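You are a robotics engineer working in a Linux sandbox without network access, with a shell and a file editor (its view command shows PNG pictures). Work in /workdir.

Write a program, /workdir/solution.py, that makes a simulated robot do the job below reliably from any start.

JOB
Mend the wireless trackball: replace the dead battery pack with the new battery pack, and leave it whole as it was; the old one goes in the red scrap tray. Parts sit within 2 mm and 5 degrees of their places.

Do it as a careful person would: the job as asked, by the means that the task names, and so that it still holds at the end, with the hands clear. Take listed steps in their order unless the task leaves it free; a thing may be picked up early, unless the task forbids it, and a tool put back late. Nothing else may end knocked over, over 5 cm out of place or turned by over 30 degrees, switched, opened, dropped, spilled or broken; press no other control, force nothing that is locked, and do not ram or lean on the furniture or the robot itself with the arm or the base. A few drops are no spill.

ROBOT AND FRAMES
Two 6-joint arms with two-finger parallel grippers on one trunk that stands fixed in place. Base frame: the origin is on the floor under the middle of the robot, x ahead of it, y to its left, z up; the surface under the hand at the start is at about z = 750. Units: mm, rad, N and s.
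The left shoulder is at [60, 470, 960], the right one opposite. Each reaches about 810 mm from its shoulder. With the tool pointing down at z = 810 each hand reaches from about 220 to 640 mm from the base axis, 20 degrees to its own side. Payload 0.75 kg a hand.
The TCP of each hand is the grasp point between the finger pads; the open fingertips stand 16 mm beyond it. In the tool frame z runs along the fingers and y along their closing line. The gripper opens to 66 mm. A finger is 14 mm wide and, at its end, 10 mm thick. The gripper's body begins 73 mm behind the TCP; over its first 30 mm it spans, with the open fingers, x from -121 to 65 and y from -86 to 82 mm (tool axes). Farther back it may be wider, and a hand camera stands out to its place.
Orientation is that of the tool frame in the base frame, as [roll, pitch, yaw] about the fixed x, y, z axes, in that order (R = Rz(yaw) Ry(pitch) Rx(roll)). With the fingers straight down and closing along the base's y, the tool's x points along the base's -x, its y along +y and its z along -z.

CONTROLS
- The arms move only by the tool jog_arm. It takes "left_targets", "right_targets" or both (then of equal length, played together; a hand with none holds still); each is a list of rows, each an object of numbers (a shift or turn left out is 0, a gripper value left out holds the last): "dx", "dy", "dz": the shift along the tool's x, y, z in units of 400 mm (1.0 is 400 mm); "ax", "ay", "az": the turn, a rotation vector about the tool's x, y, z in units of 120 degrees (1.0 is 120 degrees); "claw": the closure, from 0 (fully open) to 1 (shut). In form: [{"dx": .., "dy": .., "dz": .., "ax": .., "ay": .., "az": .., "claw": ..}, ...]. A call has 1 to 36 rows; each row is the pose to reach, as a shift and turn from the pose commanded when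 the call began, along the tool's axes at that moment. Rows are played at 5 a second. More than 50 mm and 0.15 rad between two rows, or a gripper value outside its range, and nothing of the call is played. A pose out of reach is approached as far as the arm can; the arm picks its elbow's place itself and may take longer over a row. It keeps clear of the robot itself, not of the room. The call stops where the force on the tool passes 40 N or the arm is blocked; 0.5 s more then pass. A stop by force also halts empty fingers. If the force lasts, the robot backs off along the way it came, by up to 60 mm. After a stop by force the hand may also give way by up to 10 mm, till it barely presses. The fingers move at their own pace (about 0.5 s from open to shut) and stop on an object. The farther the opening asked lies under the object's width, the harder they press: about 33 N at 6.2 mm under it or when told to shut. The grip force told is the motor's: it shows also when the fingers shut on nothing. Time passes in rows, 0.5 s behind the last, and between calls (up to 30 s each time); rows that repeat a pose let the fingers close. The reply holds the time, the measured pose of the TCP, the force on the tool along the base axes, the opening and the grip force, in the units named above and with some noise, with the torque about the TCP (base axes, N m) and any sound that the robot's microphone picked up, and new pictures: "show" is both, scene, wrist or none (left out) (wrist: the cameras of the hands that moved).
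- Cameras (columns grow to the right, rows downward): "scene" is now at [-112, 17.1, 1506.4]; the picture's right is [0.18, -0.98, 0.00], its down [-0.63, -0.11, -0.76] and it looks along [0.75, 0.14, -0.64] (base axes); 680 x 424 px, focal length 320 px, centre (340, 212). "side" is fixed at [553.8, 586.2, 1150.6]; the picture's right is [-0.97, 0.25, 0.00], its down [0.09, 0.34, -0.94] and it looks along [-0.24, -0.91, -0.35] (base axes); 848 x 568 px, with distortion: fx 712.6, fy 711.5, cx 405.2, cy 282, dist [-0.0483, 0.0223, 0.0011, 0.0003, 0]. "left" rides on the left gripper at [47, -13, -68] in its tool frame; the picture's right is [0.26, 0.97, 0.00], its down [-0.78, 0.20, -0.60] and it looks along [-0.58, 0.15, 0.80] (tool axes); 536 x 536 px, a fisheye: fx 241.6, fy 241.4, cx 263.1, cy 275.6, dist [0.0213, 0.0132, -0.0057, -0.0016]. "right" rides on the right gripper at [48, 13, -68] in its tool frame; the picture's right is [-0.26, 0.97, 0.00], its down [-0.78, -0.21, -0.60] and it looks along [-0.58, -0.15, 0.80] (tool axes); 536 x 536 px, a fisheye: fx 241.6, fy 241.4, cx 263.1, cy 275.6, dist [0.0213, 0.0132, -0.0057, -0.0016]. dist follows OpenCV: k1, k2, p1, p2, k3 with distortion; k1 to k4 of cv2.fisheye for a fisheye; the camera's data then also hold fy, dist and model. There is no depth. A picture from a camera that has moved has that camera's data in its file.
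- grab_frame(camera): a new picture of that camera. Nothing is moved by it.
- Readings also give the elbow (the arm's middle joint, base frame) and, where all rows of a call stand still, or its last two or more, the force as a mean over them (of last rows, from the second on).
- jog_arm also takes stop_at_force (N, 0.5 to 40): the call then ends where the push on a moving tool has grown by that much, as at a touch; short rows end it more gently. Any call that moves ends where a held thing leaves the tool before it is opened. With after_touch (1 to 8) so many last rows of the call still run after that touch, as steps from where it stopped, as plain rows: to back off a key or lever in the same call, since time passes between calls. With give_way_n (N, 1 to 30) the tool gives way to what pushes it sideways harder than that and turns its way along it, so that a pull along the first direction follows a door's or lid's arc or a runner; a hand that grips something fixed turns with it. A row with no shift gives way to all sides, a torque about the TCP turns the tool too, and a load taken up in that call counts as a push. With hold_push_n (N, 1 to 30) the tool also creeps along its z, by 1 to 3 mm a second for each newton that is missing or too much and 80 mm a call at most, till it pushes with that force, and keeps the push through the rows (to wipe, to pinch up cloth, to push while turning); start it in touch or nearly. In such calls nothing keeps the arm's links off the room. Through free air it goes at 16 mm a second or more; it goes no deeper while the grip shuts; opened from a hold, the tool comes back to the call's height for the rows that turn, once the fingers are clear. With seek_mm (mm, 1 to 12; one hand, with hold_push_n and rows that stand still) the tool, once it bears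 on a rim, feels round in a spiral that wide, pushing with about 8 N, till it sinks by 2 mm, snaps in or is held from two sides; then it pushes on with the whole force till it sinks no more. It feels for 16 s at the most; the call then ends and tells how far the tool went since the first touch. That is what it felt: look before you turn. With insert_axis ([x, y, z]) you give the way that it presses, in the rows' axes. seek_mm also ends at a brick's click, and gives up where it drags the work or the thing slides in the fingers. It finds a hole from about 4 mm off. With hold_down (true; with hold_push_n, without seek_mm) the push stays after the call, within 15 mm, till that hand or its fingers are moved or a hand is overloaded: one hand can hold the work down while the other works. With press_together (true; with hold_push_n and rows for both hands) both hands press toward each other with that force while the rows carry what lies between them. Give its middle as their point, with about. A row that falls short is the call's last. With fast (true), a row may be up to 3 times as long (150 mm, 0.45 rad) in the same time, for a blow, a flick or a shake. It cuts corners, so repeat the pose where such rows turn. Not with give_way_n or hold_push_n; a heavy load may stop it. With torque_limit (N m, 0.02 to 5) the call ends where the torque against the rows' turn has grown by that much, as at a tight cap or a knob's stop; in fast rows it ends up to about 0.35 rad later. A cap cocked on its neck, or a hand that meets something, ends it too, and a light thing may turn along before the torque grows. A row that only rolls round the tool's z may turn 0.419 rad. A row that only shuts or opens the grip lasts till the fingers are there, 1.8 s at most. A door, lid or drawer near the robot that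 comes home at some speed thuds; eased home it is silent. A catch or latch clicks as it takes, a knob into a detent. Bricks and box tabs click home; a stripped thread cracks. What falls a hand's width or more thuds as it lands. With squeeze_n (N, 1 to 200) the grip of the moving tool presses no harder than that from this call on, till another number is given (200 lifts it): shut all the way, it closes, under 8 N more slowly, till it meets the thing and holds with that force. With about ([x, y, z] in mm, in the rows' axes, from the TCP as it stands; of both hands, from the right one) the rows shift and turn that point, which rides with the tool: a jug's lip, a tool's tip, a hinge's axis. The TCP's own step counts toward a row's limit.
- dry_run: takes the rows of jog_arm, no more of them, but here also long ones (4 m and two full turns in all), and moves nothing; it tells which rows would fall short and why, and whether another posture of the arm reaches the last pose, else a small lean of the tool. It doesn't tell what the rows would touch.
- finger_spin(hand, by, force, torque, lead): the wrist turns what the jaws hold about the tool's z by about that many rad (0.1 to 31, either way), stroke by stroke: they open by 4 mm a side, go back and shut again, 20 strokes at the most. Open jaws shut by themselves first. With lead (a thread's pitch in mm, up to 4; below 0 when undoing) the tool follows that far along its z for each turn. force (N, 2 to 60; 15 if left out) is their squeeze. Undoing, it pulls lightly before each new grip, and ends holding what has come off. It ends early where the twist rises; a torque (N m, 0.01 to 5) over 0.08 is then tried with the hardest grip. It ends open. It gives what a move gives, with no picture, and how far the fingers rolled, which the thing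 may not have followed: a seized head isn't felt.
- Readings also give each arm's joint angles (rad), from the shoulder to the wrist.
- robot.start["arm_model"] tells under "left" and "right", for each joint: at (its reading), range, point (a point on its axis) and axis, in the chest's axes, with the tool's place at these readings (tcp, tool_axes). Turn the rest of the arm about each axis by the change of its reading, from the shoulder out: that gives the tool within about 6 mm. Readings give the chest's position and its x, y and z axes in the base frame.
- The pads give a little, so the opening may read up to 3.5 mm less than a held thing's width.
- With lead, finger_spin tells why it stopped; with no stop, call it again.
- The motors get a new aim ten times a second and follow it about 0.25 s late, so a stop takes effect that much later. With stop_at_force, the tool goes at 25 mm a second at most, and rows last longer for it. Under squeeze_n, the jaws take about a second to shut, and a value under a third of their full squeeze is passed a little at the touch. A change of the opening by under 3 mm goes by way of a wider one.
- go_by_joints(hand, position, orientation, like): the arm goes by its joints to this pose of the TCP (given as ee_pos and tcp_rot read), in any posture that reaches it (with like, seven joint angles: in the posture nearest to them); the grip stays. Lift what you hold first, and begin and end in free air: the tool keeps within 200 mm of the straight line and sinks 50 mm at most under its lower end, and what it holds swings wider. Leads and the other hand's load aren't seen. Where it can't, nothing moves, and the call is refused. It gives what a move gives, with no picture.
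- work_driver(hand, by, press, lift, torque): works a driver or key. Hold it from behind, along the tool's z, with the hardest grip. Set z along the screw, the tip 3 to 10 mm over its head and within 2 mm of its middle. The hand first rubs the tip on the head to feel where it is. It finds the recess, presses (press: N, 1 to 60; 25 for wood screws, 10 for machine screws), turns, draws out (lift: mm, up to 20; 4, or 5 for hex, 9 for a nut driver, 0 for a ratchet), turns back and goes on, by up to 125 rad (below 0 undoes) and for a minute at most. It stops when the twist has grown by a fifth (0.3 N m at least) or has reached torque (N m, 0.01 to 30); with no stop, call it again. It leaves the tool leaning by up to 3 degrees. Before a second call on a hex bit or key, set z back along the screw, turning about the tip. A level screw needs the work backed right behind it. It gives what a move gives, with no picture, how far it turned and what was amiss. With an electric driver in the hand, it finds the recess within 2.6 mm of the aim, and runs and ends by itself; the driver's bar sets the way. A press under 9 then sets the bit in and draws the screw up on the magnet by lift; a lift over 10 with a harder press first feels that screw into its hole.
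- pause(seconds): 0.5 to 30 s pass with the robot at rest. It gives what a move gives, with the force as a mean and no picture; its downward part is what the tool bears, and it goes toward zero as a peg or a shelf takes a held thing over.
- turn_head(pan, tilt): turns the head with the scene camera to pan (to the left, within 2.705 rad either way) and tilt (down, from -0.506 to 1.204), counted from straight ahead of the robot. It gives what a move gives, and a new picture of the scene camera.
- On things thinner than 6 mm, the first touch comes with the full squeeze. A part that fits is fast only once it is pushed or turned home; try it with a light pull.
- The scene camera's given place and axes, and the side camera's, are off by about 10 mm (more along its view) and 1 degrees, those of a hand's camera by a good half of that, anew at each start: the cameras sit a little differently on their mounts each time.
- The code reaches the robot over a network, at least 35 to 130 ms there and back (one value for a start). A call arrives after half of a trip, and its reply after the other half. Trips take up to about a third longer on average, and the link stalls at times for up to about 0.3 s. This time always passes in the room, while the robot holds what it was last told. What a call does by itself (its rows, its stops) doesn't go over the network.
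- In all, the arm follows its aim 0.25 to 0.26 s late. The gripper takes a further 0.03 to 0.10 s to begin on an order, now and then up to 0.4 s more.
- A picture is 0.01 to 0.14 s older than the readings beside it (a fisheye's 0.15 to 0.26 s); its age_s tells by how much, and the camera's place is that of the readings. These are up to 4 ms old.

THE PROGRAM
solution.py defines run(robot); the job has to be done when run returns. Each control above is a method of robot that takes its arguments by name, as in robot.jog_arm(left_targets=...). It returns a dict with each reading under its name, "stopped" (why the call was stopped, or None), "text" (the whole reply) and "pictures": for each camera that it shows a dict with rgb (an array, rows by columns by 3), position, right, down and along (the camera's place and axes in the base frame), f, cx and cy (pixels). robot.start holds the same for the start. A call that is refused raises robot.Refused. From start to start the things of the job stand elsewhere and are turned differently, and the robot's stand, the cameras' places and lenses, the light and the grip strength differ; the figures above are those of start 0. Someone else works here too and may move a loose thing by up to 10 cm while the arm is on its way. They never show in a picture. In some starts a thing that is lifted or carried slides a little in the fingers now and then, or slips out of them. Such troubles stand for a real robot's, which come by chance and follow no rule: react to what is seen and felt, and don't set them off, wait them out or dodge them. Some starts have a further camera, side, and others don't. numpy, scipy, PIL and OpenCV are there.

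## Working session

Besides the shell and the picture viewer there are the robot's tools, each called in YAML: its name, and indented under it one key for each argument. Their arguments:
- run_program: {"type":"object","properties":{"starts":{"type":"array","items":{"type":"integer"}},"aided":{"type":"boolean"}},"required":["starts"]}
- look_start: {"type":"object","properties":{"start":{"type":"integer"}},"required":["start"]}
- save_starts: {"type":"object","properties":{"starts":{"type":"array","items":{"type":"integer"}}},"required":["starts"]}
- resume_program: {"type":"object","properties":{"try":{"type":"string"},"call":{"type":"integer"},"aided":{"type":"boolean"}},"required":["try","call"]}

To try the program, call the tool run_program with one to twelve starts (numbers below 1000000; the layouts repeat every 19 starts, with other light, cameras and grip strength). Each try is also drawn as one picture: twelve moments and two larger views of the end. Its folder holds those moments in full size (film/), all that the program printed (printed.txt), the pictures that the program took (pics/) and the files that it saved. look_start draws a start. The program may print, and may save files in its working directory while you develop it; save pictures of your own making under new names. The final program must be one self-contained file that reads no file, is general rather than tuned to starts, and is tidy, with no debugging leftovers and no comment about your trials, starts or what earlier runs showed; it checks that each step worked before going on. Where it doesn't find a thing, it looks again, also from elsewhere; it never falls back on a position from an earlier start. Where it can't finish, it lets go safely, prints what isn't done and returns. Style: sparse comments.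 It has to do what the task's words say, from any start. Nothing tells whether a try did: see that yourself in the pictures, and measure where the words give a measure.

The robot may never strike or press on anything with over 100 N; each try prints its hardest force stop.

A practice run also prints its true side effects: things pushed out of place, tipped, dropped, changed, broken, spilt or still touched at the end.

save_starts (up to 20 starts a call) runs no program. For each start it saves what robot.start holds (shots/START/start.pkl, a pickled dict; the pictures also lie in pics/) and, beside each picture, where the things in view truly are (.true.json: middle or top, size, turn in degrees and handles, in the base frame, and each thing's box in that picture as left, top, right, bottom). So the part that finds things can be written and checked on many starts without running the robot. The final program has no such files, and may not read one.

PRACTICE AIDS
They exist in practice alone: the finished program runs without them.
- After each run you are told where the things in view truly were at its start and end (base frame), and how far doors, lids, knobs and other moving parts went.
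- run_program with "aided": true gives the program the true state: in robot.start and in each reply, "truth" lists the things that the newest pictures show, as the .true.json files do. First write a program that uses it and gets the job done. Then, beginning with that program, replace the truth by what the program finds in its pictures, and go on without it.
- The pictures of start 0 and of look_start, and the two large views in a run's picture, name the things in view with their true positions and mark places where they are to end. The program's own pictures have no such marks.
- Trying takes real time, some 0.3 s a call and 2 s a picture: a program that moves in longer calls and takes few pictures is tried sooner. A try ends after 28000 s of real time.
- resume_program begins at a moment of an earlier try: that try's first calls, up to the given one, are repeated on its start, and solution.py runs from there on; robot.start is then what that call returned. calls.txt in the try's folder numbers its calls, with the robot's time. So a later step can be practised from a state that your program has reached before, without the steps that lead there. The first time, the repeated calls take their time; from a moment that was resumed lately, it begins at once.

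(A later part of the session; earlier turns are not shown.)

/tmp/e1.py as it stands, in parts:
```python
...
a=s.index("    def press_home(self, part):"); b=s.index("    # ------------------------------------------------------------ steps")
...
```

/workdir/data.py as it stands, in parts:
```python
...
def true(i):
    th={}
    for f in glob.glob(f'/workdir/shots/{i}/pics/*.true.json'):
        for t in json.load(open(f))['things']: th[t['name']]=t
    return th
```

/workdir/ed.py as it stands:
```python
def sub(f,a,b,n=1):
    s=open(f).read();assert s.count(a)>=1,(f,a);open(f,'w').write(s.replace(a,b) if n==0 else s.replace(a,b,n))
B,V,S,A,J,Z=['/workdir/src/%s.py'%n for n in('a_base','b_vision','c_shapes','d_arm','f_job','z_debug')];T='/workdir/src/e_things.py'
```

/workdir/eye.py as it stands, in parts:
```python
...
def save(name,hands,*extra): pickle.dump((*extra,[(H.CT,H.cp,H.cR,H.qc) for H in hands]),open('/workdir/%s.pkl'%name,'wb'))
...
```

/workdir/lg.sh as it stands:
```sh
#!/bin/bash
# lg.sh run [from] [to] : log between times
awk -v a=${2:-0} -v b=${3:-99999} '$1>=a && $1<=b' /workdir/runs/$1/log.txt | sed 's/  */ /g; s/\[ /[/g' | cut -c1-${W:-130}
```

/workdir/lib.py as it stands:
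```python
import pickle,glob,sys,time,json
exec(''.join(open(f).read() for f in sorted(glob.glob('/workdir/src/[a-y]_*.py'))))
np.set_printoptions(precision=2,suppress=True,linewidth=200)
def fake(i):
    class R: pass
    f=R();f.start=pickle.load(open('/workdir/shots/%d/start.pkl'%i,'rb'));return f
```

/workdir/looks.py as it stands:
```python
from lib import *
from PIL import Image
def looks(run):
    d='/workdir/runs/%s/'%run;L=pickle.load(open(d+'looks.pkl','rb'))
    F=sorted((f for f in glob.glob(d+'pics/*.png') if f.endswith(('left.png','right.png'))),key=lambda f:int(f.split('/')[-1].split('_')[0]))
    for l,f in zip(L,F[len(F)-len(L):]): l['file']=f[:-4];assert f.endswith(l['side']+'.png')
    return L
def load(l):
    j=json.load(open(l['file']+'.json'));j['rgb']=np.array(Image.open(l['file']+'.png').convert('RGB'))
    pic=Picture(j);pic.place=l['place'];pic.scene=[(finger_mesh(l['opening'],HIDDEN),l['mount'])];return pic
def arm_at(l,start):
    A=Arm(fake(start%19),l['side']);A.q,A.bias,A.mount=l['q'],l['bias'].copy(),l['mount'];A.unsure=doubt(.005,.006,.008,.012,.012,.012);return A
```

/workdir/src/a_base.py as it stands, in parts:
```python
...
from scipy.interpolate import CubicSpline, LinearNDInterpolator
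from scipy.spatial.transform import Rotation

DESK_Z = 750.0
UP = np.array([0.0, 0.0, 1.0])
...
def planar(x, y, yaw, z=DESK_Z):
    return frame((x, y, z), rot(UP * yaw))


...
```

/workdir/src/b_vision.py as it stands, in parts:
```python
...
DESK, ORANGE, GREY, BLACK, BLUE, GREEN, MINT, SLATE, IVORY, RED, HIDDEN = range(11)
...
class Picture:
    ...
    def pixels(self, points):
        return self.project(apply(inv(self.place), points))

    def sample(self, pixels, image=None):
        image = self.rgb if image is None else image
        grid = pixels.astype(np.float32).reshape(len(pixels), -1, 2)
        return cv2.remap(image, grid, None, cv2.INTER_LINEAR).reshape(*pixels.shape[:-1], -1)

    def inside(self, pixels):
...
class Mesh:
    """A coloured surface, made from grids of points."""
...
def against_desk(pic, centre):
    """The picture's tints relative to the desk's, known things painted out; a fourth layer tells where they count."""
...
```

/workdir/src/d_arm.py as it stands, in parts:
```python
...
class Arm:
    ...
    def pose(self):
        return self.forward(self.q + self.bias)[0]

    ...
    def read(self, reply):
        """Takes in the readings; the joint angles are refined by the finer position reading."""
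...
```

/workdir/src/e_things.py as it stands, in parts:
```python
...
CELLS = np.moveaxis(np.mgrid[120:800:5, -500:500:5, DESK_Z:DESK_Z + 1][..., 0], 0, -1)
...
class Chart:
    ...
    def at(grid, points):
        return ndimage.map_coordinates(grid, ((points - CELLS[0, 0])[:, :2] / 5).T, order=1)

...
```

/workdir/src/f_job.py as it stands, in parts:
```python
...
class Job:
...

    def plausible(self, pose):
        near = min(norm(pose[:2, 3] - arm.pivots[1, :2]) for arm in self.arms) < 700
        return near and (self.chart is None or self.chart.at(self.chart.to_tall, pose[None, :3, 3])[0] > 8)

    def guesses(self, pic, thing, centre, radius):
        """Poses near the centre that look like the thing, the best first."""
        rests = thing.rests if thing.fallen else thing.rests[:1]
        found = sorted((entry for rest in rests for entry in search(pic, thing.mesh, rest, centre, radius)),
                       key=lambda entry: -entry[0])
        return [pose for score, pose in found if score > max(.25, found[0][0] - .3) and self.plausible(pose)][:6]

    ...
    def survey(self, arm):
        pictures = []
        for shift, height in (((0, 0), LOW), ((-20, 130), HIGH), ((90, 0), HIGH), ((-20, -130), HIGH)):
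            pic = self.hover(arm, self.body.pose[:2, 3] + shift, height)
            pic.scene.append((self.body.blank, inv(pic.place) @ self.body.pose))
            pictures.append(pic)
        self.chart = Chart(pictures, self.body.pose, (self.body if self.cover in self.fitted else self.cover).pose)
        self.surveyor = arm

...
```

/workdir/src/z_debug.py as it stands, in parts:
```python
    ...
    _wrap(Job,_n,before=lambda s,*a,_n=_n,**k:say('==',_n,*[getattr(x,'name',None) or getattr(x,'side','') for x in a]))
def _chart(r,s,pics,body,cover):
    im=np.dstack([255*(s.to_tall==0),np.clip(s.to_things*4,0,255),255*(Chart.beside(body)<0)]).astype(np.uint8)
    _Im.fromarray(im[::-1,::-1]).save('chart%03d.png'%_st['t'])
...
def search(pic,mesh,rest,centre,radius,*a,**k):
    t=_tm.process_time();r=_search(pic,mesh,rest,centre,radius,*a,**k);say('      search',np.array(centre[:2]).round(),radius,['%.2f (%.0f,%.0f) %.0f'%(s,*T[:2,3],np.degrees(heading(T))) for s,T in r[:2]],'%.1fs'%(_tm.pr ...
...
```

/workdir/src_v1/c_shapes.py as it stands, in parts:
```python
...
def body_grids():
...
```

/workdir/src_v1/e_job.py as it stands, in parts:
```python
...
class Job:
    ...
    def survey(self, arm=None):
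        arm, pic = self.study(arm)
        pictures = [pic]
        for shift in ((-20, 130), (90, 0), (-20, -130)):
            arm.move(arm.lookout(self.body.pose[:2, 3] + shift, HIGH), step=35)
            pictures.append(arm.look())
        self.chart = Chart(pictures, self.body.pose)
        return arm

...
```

View /workdir/runs/028_start4/film.png

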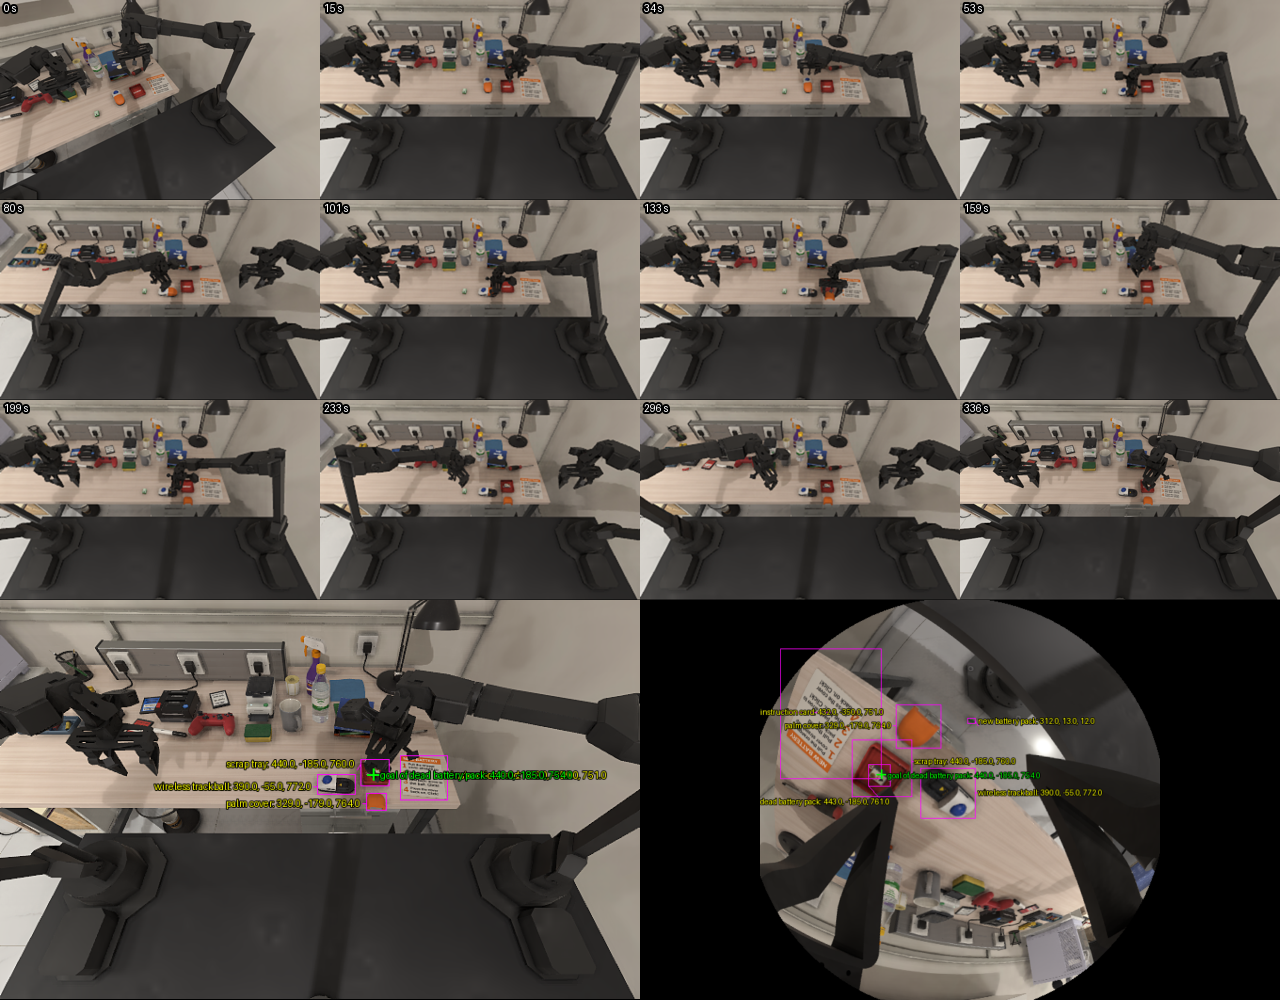

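```bash
cd /workdir; ls runs/028_start4/chart*; python3 - <<'EOF'
from looks import *
L=looks('028_start4')
for i,l in enumerate(L):
    if 232<l['t']<242 or 268<l['t']<275: print(i,l['t'],l['file'])
ims=[np.array(Image.open(l['file']+'.png').convert('RGB').resize((400,400))) for l in L if 233<l['t']<242]
ch=[np.array(Image.open(f).resize((600,408),0))[:400] for f in sorted(glob.glob('runs/028_start4/chart*'))[-2:]]
top=np.hstack(ims);bot=np.hstack(ch+[np.array(Image.open([l for l in L if 268<l['t']<275][0]['file']+'.png').convert('RGB').resize((400,400)))])
Image.fromarray(np.vstack([top,bot])).save('v/a.png')
EOF
```

```text
runs/028_start4/chart029.png
runs/028_start4/chart069.png
runs/028_start4/chart240.png
48 232.7 /workdir/runs/028_start4/pics/168_left
49 235.2 /workdir/runs/028_start4/pics/171_left
50 237.5 /workdir/runs/028_start4/pics/173_left
51 239.0 /workdir/runs/028_start4/pics/175_left
52 240.9 /workdir/runs/028_start4/pics/177_left
60 268.6 /workdir/runs/028_start4/pics/198_left
61 273.9 /workdir/runs/028_start4/pics/202_left
```

View /workdir/v/a.png

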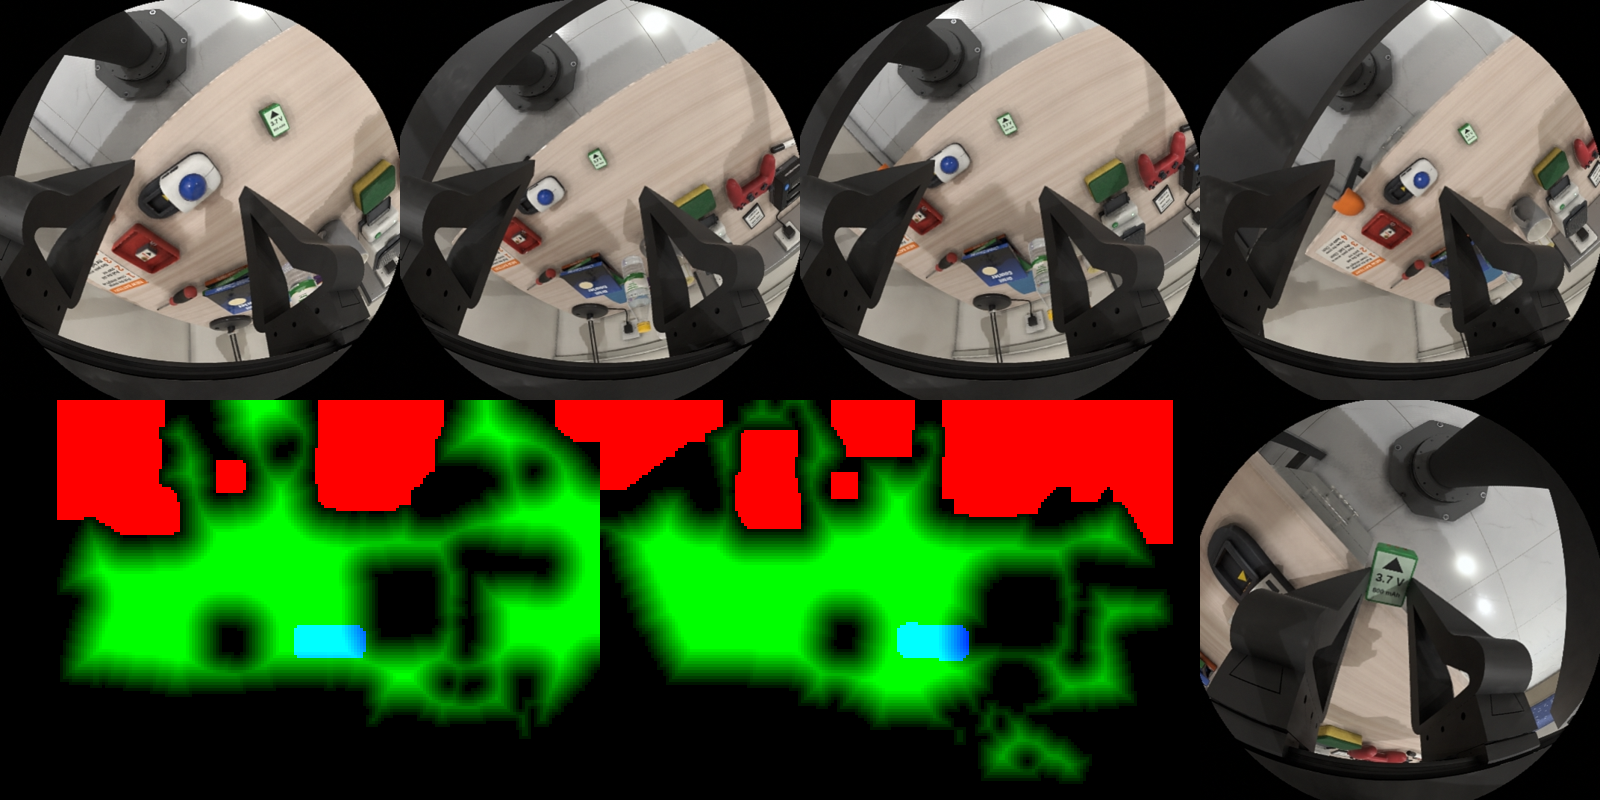

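```bash
cd /workdir; sed -n '/^class Chart/,/def beside/p' src_v1/e_job.py; ls runs | grep -c . ; ls runs/*/looks.pkl | wc -l; python3 - <<'EOF'
import json,glob
for i in range(19):
    d={}
    for f in glob.glob('shots/%d/pics/*.true.json'%i):
        j=json.load(open(f))
        for t in (j if isinstance(j,list) else j.get('things',j.values())):
            if isinstance(t,dict): d[t['name']]=t
    print(i,[(k[:6],[round(v) for v in (d[k].get('middle') or d[k].get('top'))[:2]]) for k in ('water bottle','sponge','mug','wireless trackball','new battery pack','scrap tray') if k in d])
EOF
```

```text
class Chart:
    """Where the desk is bare, and where something tall may stand."""

    def __init__(self, pictures, body):
        votes = views = low = 0
        for pic in pictures:
            tints = pic.sample(pic.pixels(CELLS), against_desk(pic, body[:3, 3]))
            seen = (tints[..., 3] > .5) & (norm(CELLS - pic.place[:3, 3], axis=2) < 560)
            desk = (abs(tints[..., :3] + [.18, 0, 0]) < [.53, .11, .04]).all(2) & seen
            patches = ndimage.label(ndimage.binary_opening(desk, np.ones((3, 3))))[0]
            votes = votes + ((patches > 0) & (np.bincount(patches.ravel())[patches] > 400))
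            views, low = views + seen, low + (is_red(tints) & seen)
        beside = self.beside(body)
        bare = (votes > views * np.where(beside < 50, 0, .4)) | (beside < 8)
        patches = ndimage.label(ndimage.binary_opening(bare, np.ones((4, 4))))[0]
        bare = patches == patches.flat[beside.argmin()]
        tall = ndimage.binary_opening(np.maximum.accumulate(bare) & ~bare & (low == 0), np.ones((9, 9)))
        self.to_things, self.to_tall = (5 * ndimage.distance_transform_edt(free) for free in (bare, ~tall))

    @staticmethod
    def beside(body):
49
16Traceback (most recent call last):
  File "<stdin>", line 8, in <module>
TypeError: 'NoneType' object is not subscriptable
```

```bash
cd /workdir; W=150 ./lg.sh 028_start12 334 380 | cut -c1-150 | head -30;  W=150 ./lg.sh 028_start0 352 440 | grep 'sight\|==\|grip' | cut -c1-100
```

```text
 334.2 !! snap 
 334.2 move l [339. 77.3 789. ] err [0.4 -0.4 1.5] [0.1 -0.1 0. ] Fz 4.0 op 3.2 push 0
 335.9 move l [339. 78.3 821.9] err [0. 1. -3.1] [0.1 -0.2 -0. ] Fz -4.0 op 3.2 
 335.9 == pick_up cover
 335.9 == locate cover
 337.4 move l [339.4 78.1 839.1] err [0.3 -0.1 -0.9] [0. -0.1 -0.1] Fz -5.0 op 3.2 
 339.9 move l [228.1 222. 1000.7] err [-0.7 0.2 0.7] [0.2 -0.3 -0.3] Fz 1.0 op 65.9 
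 339.9 search [263. 171.] 150 ['0.83 (367,179) 138', '0.35 (336,179) 96'] 0.6s
 339.9 search [380. 0.] 330 ['0.83 (353,169) 138', '0.42 (365,-310) 66'] 0.8s
 344.2 move l [310.6 213. 999.3] err [1. -0.4 -0.7] [0.2 0.3 0.1] Fz -3.0 op 65.9 
 344.2 search [353. 169.] 80 ['0.84 (365,176) 144', '0.37 (365,149) 90'] 0.4s
 346.9 move l [297.9 54.3 1001.9] err [-0.9 0.1 1.9] [-0.2 -0. -0.3] Fz -3.0 op 65.9 
 346.9 search [330 0] 220 ['0.85 (361,172) 138', '0.33 (334,169) 132'] 0.8s
 349.6 move l [398. 90.6 998.4] err [0.6 -1.9 -1.6] [0.2 0. 0. ] Fz -4.0 op 65.9 
 349.6 search [480 0] 220 ['0.82 (365,172) 138', '0.00 (357,-77) -66'] 0.8s
 353.7 move l [260.1 398.4 1000.1] err [0.1 -1.6 0.1] [-0.3 -0.7 -0.2] Fz 1.0 op 65.9 
 356.2 move r [285.2 -243.2 997.1] err [-0.6 1. -2.9] [-0.5 0. 0.2] Fz -3.0 op 65.8 
 356.2 search [330 -200] 220 ['0.42 (376,-246) 114', '0.40 (384,-319) 120'] 0.7s
 358.9 move r [351.1 -263.9 878.3] err [1.6 0.9 -1.7] [0. -0.3 0.2] Fz 3.0 op 65.8 
 358.9 search [376. -246.] 50 ['0.38 (387,-254) -168', '0.35 (380,-238) 121'] 0.4s
 358.9 sight r cover NONE q [0.0, 0.26, 0.14] #73 0.7s b [0 8 -15 33 17 31]
 361.2 move r [356.2 -332.7 877.9] err [2. -0.2 -2.1] [-0.1 0.4 0.4] Fz -1.0 op 65.8 
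 361.2 search [384. -319.] 50 ['0.43 (391,-334) 78', '0.38 (380,-300) -23'] 0.7s
 361.2 sight r cover NONE q [0.0, 0.29, 0.12] #74 1.0s b [0 8 -15 33 17 31]
 364.5 move r [430.7 -236.6 1003.4] err [3.2 -2.8 3.4] [0.1 -0.3 -0.1] Fz -3.0 op 65.8 
 364.5 search [480 -200] 220 ['0.42 (384,-257) -24', '0.39 (392,-323) -167'] 0.8s
 367.6 move r [357.1 -275.1 881.1] err [0.1 0.2 1.1] [0. 0.2 -0.2] Fz -2.0 op 65.8 
 367.6 search [384. -257.] 50 ['0.38 (388,-257) 72', '0.35 (392,-300) 85'] 0.6s
 367.6 sight r cover NONE q [0.0, 0.28, 0.26] #75 0.9s b [0 8 -15 33 17 31]
 370.3 move r [361.6 -336.4 880. ] err [-0.6 -0.6 0. ] [-0.2 0.1 0.6] Fz -2.0 op 65.8 
 354.2 == slide right
 364.4 sight r trackball [494.8 -102.3 750. ] [0. 0. 16.] q [0.98] #88 0.3s b [0 5 -2 -53 -5 6]
 366.7 sight r trackball [495.6 -101.1 750. ] [0. 0. 16.] q [0.97] #89 0.5s b [0 5 -3 -50 -6 5]
 369.0 sight r trackball [496.1 -99.7 750. ] [0. 0. 16.] q [0.87] #90 0.5s b [0 6 -4 -48 -7 4]
 375.8 grip r (0, 12) 55.8 [493.5 -93.1 770.4]
 383.1 grip r (65.8,) 66.1 [490.7 -154.4 770.4]
 384.9 sight r trackball [487.4 -156.7 750. ] [0. 0. -63.] q [0.97] #91 0.4s b [0 6 -5 -54 -21 13]
 384.9 == put_back
 384.9 == locate trackball right
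 388.8 sight r trackball [489.2 -160.4 750. ] [0. 0. -63.] q [0.95] #92 0.2s b [0 6 -7 -55 -20 13]
 391.1 sight r trackball [488.4 -158.6 750. ] [0. 0. -63.] q [0.97] #93 0.3s b [0 7 -7 -54 -17 13]
 391.1 == survey right
 398.9 == slide right
 403.1 sight r trackball [485.6 -155.5 750. ] [0. 0. -63.] q [0.98] #94 0.3s b [0 8 -7 -48 -18 19]
 405.3 sight r trackball [488.2 -156. 750. ] [0. 0. -63.] q [0.95] #95 0.4s b [0 8 -7 -55 -24 13]
 407.6 sight r trackball [489.2 -156.5 750. ] [0. 0. -62.] q [0.93] #96 0.4s b [0 8 -8 -60 -25 6]
 414.5 grip r (0, 12) 56.2 [494.6 -153.2 774.7]
 420.0 grip r (66.1,) 66.0 [567.6 -114.5 776.3]
 421.8 sight r trackball [561.5 -117.4 750. ] [0. 0. -61.] q [0.97] #97 0.4s b [0 9 -9 -59 -27 6]
 421.8 == put_back
 421.8 == locate trackball right
 425.7 sight r trackball [564.8 -123.9 750. ] [0. 0. -61.] q [0.94] #98 0.2s b [0 9 -9 -62 -23 10]
 428.0 sight r trackball [563.3 -120.5 750. ] [0. 0. -61.] q [0.87, 0.9, 0.9] #99 2.0s b [0 7 -9 -59
 428.0 == leave
```

```bash
cd /workdir; cat data.py | head -30; cat > t_chart.py <<'EOF'
from looks import *
import re
def surveys(run):
    L=looks(run);lines=open('/workdir/runs/%s/log.txt'%run).read().split('\n');out=[];body=None
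    for i,l in enumerate(lines):
        m=re.search(r'sight . trackball \[ *([-\d.]+) +([-\d.]+) +[-\d.]+ *\] \[ *[-\d.]+ +[-\d.]+ +([-\d.]+)',l) or re.search(r'measure . \[ *([-\d.]+) +([-\d.]+) *\] ([-\d.]+)',l)
        if m: body=planar(float(m[1]),float(m[2]),np.radians(float(m[3])))
        if '== survey' in l:
            t=float(l.split()[0]);ls=[x for x in L if x['t']>t+.06][:4]
            out.append((t,body,ls))
    return out
def pics_of(body,ls):
    P=[load(l) for l in ls]
    for p in P: p.scene.append((BLANK,inv(p.place)@body))
    return P
BLANK=Mesh(*[(g,HIDDEN) for g,_ in body_grids()])
RUNS=[r.split('/')[-2] for r in sorted(glob.glob('/workdir/runs/*/looks.pkl'))]
if __name__=='__main__':
    rows=[]
    for run in ['028_start4','027_start3','028_start12','027_start8']:
        t,body,ls=surveys(run)[0];ims=[]
        for p in pics_of(body,ls)[::2]:
            tn=p.sample(p.pixels(CELLS),against_desk(p,body[:3,3]))
            for k,(o,s) in enumerate(((.7,120),(.3,450),(.1,1200))): ims.append((np.clip((tn[...,k]+o)*s,0,255)*tn[...,3])[::-1,::-1][40:,20:-20])
        rows.append(np.hstack(ims))
    im=cv2.applyColorMap(np.vstack(rows).astype(np.uint8),cv2.COLORMAP_TURBO)
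    cv2.imwrite('v/a.png',cv2.resize(im,None,fx=1.7,fy=1.7,interpolation=0))
EOF
python3 t_chart.py
```

```text
import json,glob,numpy as np
from PIL import Image
def load(f):
    p=json.load(open(f[:-4]+'.json'));p={k:(np.array(v) if isinstance(v,list) else v) for k,v in p.items()}
    p['rgb']=np.array(Image.open(f).convert('RGB'));p['file']=f;return p
def true(i):
    th={}
    for f in glob.glob(f'/workdir/shots/{i}/pics/*.true.json'):
        for t in json.load(open(f))['things']: th[t['name']]=t
    return th
```

View /workdir/v/a.png

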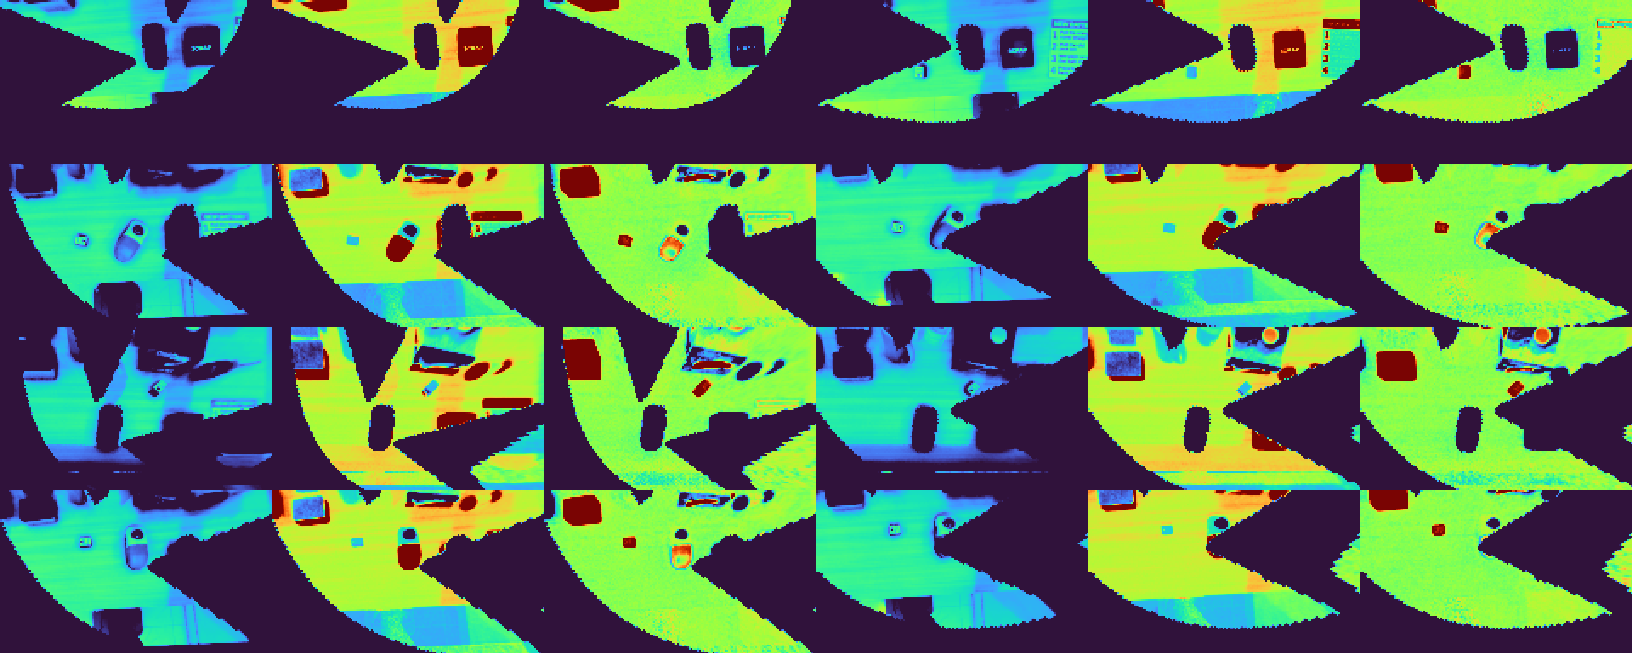

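```bash
cd /workdir; cat > t_c2.py <<'EOF'
from t_chart import *
from data import true
F=[];D=[]
for run in RUNS:
    st=int(run.split('start')[1]);tr=true(st%19)
    ref=[(k,o) for k,o in (('sponge',298),('water bottle',400),('mug',340),('cross screwdriver',305)) if k in tr][0]
    edge=tr[ref[0]]['middle'][0]-ref[1]
    t,body,ls=surveys(run)[0];f=[];d=[]
    things=[np.array((tr[k].get('middle') or tr[k]['top'])[:2]) for k in('wireless trackball','new battery pack','scrap tray','instruction card') if k in tr]
    far=np.min([norm(CELLS[...,:2]-p,axis=2)-r for p,r in zip(things,(85,45,90,130))],0)>0
    for p in pics_of(body,ls):
        tn=p.sample(p.pixels(CELLS),against_desk(p,body[:3,3]));seen=(tn[...,3]>.5)&(norm(CELLS-p.place[:3,3],axis=2)<560)
        f.append(tn[seen&(CELLS[...,0]<edge-25)&(CELLS[...,0]>edge-100)&(tn[...,0]>-.71)][:,:3]);d.append(tn[seen&far&(CELLS[...,0]>edge+25)&(CELLS[...,0]<edge+200)&(abs(CELLS[...,1])<300)][:,:3])
    f,d=np.vstack(f),np.vstack(d);F.append(f);D.append(d)
    c=lambda x:x[:,1]+.2*np.minimum(x[:,0],0)
    print(run,round(edge),len(f),'floor c',np.percentile(c(f),[50,95,99]).round(2) if len(f) else '','desk c',np.percentile(c(d),[2,10,50,90,98]).round(2),'L',np.percentile(d[:,0],[2,10,98]).round(2))
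F,D=np.vstack(F),np.vstack(D)
im=np.zeros((300,400,3))
for k,X in ((0,F),(1,D)):
    h=np.histogram2d(X[:,1],X[:,0],(300,400),[[-.35,.35],[-1,.6]])[0];im[...,k]=np.clip(np.log1p(h)*60,0,255)
im[150]=im[:,250]=90
Image.fromarray(im[::-1].astype(np.uint8)).resize((800,600),0).save('v/a.png')
EOF
python3 t_c2.py
```

```text
Traceback (most recent call last):
  File "/workdir/t_c2.py", line 7, in <module>
    edge=tr[ref[0]]['middle'][0]-ref[1]
         ~~~~~~~~~~^^^^^^^^^^
KeyError: 'middle'
```

View /workdir/v/a.png

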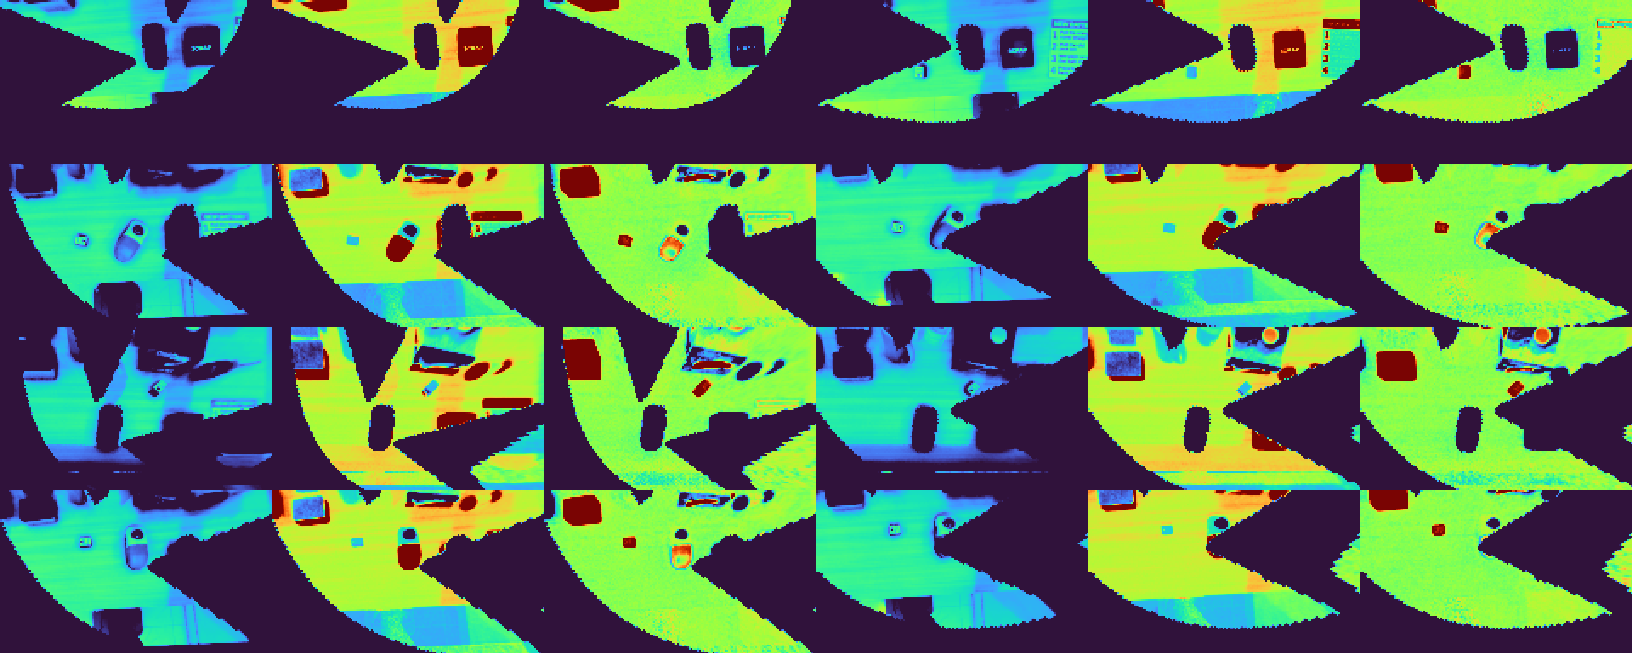

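```bash
cd /workdir; python3 -c "
from data import true
print(true(4)['sponge'])"; sed -i "s/tr\[ref\[0\]\]\['middle'\]/pos(tr[ref[0]])/; s/(tr\[k\].get('middle') or tr\[k\]\['top'\])/pos(tr[k])/; s/^F=\[\];D=\[\]/F=[];D=[];pos=lambda t:next(v for k,v in t.items() if k.startswith(('middle','top')))/" t_c2.py; python3 t_c2.py
```

```text
{'name': 'sponge', 'centre': [618.0, 225.0, 766.0], 'corners': [[650.0, 181.0, 753.0], [646.0, 271.0, 753.0], [587.0, 269.0, 767.0], [590.0, 179.0, 779.0]], 'top_z': 782.0, 'box': [251, 299, 305, 337]}Traceback (most recent call last):
  File "/workdir/t_c2.py", line 7, in <module>
    edge=pos(tr[ref[0]])[0]-ref[1]
         ~~~~~~~~~~~~~~~^^^
TypeError: 'float' object is not subscriptable
```

```bash
cd /workdir; sed -i "s/pos=lambda t:.*/pos=lambda t:t['centre']/" t_c2.py; python3 t_c2.py
```

```text
027_start12 170 110 floor c [-0.28 -0.27 -0.26] desk c [-0.07 -0.05 -0.02  0.    0.02] L [-0.59 -0.46  0.19]
027_start13 220 701 floor c [-0.2  -0.18 -0.18] desk c [-0.05 -0.04 -0.02 -0.    0.02] L [-0.25 -0.09  0.25]
027_start14 220 636 floor c [-0.18 -0.17 -0.16] desk c [-0.32 -0.03 -0.01  0.01  0.02] L [-1.15 -0.1   0.13]
027_start15 220 836 floor c [-0.17 -0.1  -0.09] desk c [-0.03 -0.02 -0.    0.01  0.03] L [-0.46 -0.05  0.12]
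027_start16 220 1024 floor c [-0.16 -0.08 -0.07] desk c [-0.02 -0.01 -0.    0.02  0.03] L [-0.28  0.    0.28]
027_start17 270 1804 floor c [-0.17 -0.11 -0.11] desk c [-0.02 -0.01 -0.    0.01  0.02] L [-0.17  0.02  0.11]
027_start3 270 3011 floor c [-0.17 -0.1  -0.09] desk c [-0.01 -0.01 -0.    0.01  0.03] L [-0.06  0.04  0.14]
027_start4 320 2646 floor c [-0.18 -0.17 -0.16] desk c [-0.06 -0.05 -0.01  0.01  0.03] L [-0.19  0.07  0.34]
027_start6 220 1094 floor c [-0.15 -0.12 -0.02] desk c [-0.03 -0.02 -0.01  0.01  0.03] L [-0.06  0.03  0.13]
027_start7 220 704 floor c [-0.21 -0.19 -0.19] desk c [-0.05 -0.05 -0.03 -0.01  0.01] L [-0.23 -0.15  0.22]
027_start8 270 1984 floor c [-0.16 -0.09 -0.08] desk c [-0.01 -0.01  0.    0.02  0.03] L [-0.13  0.04  0.15]
027_start9 270 3547 floor c [-0.19 -0.17 -0.12] desk c [-0.03 -0.02 -0.01  0.01  0.02] L [-0.17  0.05  0.15]
028_start0 370 2140 floor c [-0.18 -0.17 -0.17] desk c [-0.38 -0.04 -0.02  0.    0.02] L [-1.74 -0.14  0.23]
028_start12 170 75 floor c [-0.29 -0.27 -0.27] desk c [-0.08 -0.06 -0.01  0.01  0.02] L [-0.67 -0.54  0.09]
028_start13 220 930 floor c [-0.2  -0.18 -0.17] desk c [-0.04 -0.03 -0.02  0.01  0.02] L [-0.27 -0.13  0.16]
028_start4 320 2804 floor c [-0.19 -0.17 -0.16] desk c [-0.03 -0.02 -0.01  0.01  0.02] L [-0.26 -0.12  0.17]
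```

View /workdir/v/a.png

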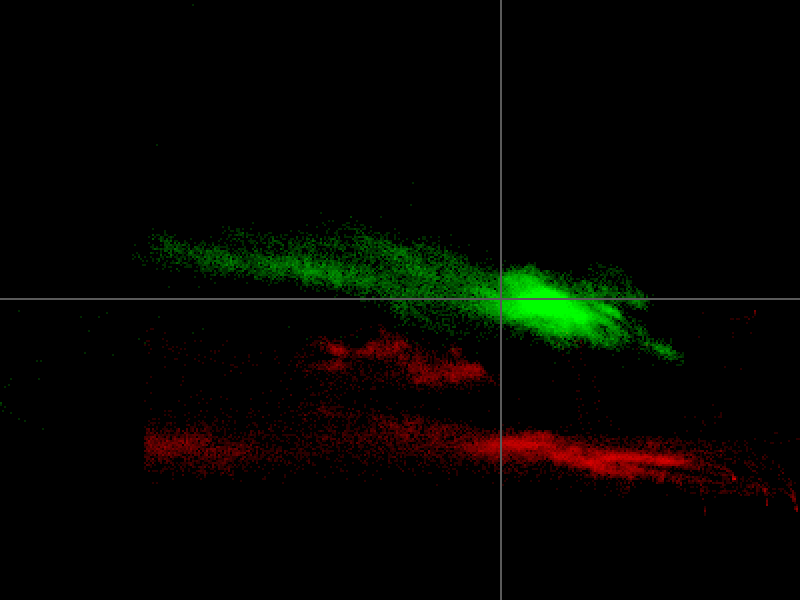

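```bash
cd /workdir; cat > /tmp/e1.py <<'EOF'
from ed import *
s=open(T).read()
a=s.index("class Chart:"); b=s.index("    @staticmethod\n    def beside")
s=s[:a]+'''def is_desk(tints):
    """Shade makes the desk darker and warmer; the floor is colder."""
    light, warmth, green = np.moveaxis(tints[..., :3], -1, 0)
    shade, warmth = np.maximum(-light, 0), warmth + .13 * light
    return (abs(light + .15) < .6) & (warmth > -.05) & (warmth < .1 + .25 * shade) & (abs(green) < .04 + .05 * shade)


class Chart:
    """Where the desk is bare, and where something tall may stand."""

    def __init__(self, pictures, body):
        votes = views = low = 0
        for pic in pictures:
            tints = pic.sample(pic.pixels(CELLS), against_desk(pic, body[:3, 3]))
            seen = (tints[..., 3] > .5) & (norm(CELLS - pic.place[:3, 3], axis=2) < 560)
            patches = ndimage.label(ndimage.binary_opening(is_desk(tints) & seen, np.ones((3, 3))))[0]
            votes = votes + ((patches > 0) & (np.bincount(patches.ravel())[patches] > 400))
            views, low = views + seen, low + (seen & (tints[..., 1] > .4))
        beside = self.beside(body)
        bare = (votes > views * np.where(beside < 50, 0, .4)) | (beside < np.where(views == 0, 25, 8))
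        patches = ndimage.label(ndimage.binary_opening(bare, np.ones((4, 4))))[0]
        bare = patches == patches.flat[beside.argmin()]
        tall = ndimage.binary_opening(np.maximum.accumulate(bare) & ~bare & (low == 0), np.ones((9, 9)))
        bare &= self.behind_edge(bare, views) | (beside < 25)
        self.to_things, self.to_tall = (5 * ndimage.distance_transform_edt(free) for free in (bare, ~tall))

    @staticmethod
    def behind_edge(bare, views):
        """The cells well behind the desk's straight front edge."""
        rows, columns = np.indices(bare.shape)
        first = bare.argmax(0)
        known = (first > 1) & (views[first - 2, columns[0]] > 0)
        if known.sum() < 20:
            return bare
        slope, offset = siegelslopes(first[known], columns[0, known])
        return rows > offset + slope * columns + 2

'''+s[b:]
open(T,'w').write(s)
sub(B[:-11]+'a_base.py',"import Rotation\n","import Rotation\nfrom scipy.stats import siegelslopes\n")
sub(J,"Chart(pictures, self.body.pose, (self.body if self.cover in self.fitted else self.cover).pose)\n        self.surveyor = arm","Chart(pictures, self.body.pose)\n        self.surveyor = arm")
sub(Z,"pics,body,cover","pics,body")
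sub(J,'''    def plausible(self, pose):
        near = min(norm(pose[:2, 3] - arm.pivots[1, :2]) for arm in self.arms) < 700
        return near and (self.chart is None or self.chart.at(self.chart.to_tall, pose[None, :3, 3])[0] > 8)
''','''    def within_reach(self, pose):
        return min(norm(pose[:2, 3] - arm.pivots[1, :2]) for arm in self.arms) < 700
''')
sub(J,"self.plausible(pose)","self.within_reach(pose)")
sub(B,'''        grid = pixels.astype(np.float32).reshape(len(pixels), -1, 2)
        return cv2.remap(image, grid, None, cv2.INTER_LINEAR).reshape(*pixels.shape[:-1], -1)''','''        grid = pixels.astype(np.float32).reshape(len(pixels), -1, 2)
        parts = [cv2.remap(image, part, None, cv2.INTER_LINEAR) for part in np.array_split(grid, len(grid) // 30000 + 1)]
        return np.concatenate(parts).reshape(*pixels.shape[:-1], -1)''')
EOF
python3 - <<'EOF'
import sys; sys.path.insert(0,'/workdir'); exec(open('/tmp/e1.py').read())
EOF
cat > t_c3.py <<'EOF'
from t_chart import *
from data import true
ims=[]
for run in RUNS:
    st=int(run.split('start')[1]);tr=true(st%19)
    ref=[(k,o) for k,o in (('sponge',298),('water bottle',400),('mug',340),('cross screwdriver',305)) if k in tr][0]
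    edge=tr[ref[0]]['centre'][0]-ref[1]
    for t,body,ls in surveys(run)[1:3 if run>'028' else 2]:
        s=Chart(pics_of(body,ls),body)
        im=np.dstack([255*(s.to_tall==0),np.clip(s.to_things*4+60*(s.to_things>0),0,255),255*(Chart.beside(body)<0)]).astype(np.uint8)
        im[int((edge-120)/5)]=255;im=cv2.resize(im[::-1,::-1],None,fx=1.6,fy=1.6,interpolation=0);cv2.putText(im,run[1:]+' %d'%t,(3,210),0,.5,(255,255,0),1);ims.append(im)
ims+=[ims[0]*0]*(-len(ims)%5)
Image.fromarray(np.vstack([np.hstack(ims[i:i+5]) for i in range(0,len(ims),5)])).save('v/a.png')
EOF
python3 t_c3.py
```

```text
Traceback (most recent call last):
  File "<stdin>", line 1, in <module>
  File "<string>", line 43, in <module>
  File "/workdir/ed.py", line 2, in sub
    s=open(f).read();assert s.count(a)>=1,(f,a);open(f,'w').write(s.replace(a,b) if n==0 else s.replace(a,b,n))
      ~~~~^^^
FileNotFoundError: [Errno 2] No such file or directory: '/workdir/sra_base.py'
Traceback (most recent call last):
  File "/workdir/t_c3.py", line 9, in <module>
    s=Chart(pics_of(body,ls),body)
  File "<string>", line 730, in __init__
  File "<string>", line 741, in behind_edge
NameError: name 'siegelslopes' is not defined
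```

View /workdir/v/a.png

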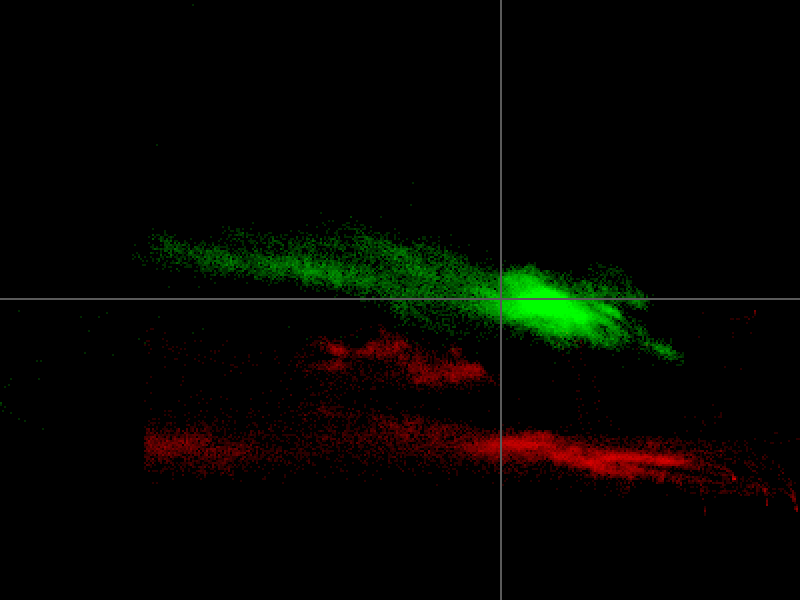

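```bash
cd /workdir; cat ed.py | tail -1; python3 - <<'EOF'
import sys; sys.path.insert(0,'/workdir')
s=open('/tmp/e1.py').read()
s='from ed import *\n'+s[s.index("sub(B[:-11]"):].replace("B[:-11]+'a_base.py'","B").replace("sub(B,'''        grid","sub(V,'''        grid")
exec(s)
EOF
python3 t_c3.py
```

```text
B,V,S,A,J,Z=['/workdir/src/%s.py'%n for n in('a_base','b_vision','c_shapes','d_arm','f_job','z_debug')];T='/workdir/src/e_things.py'
```

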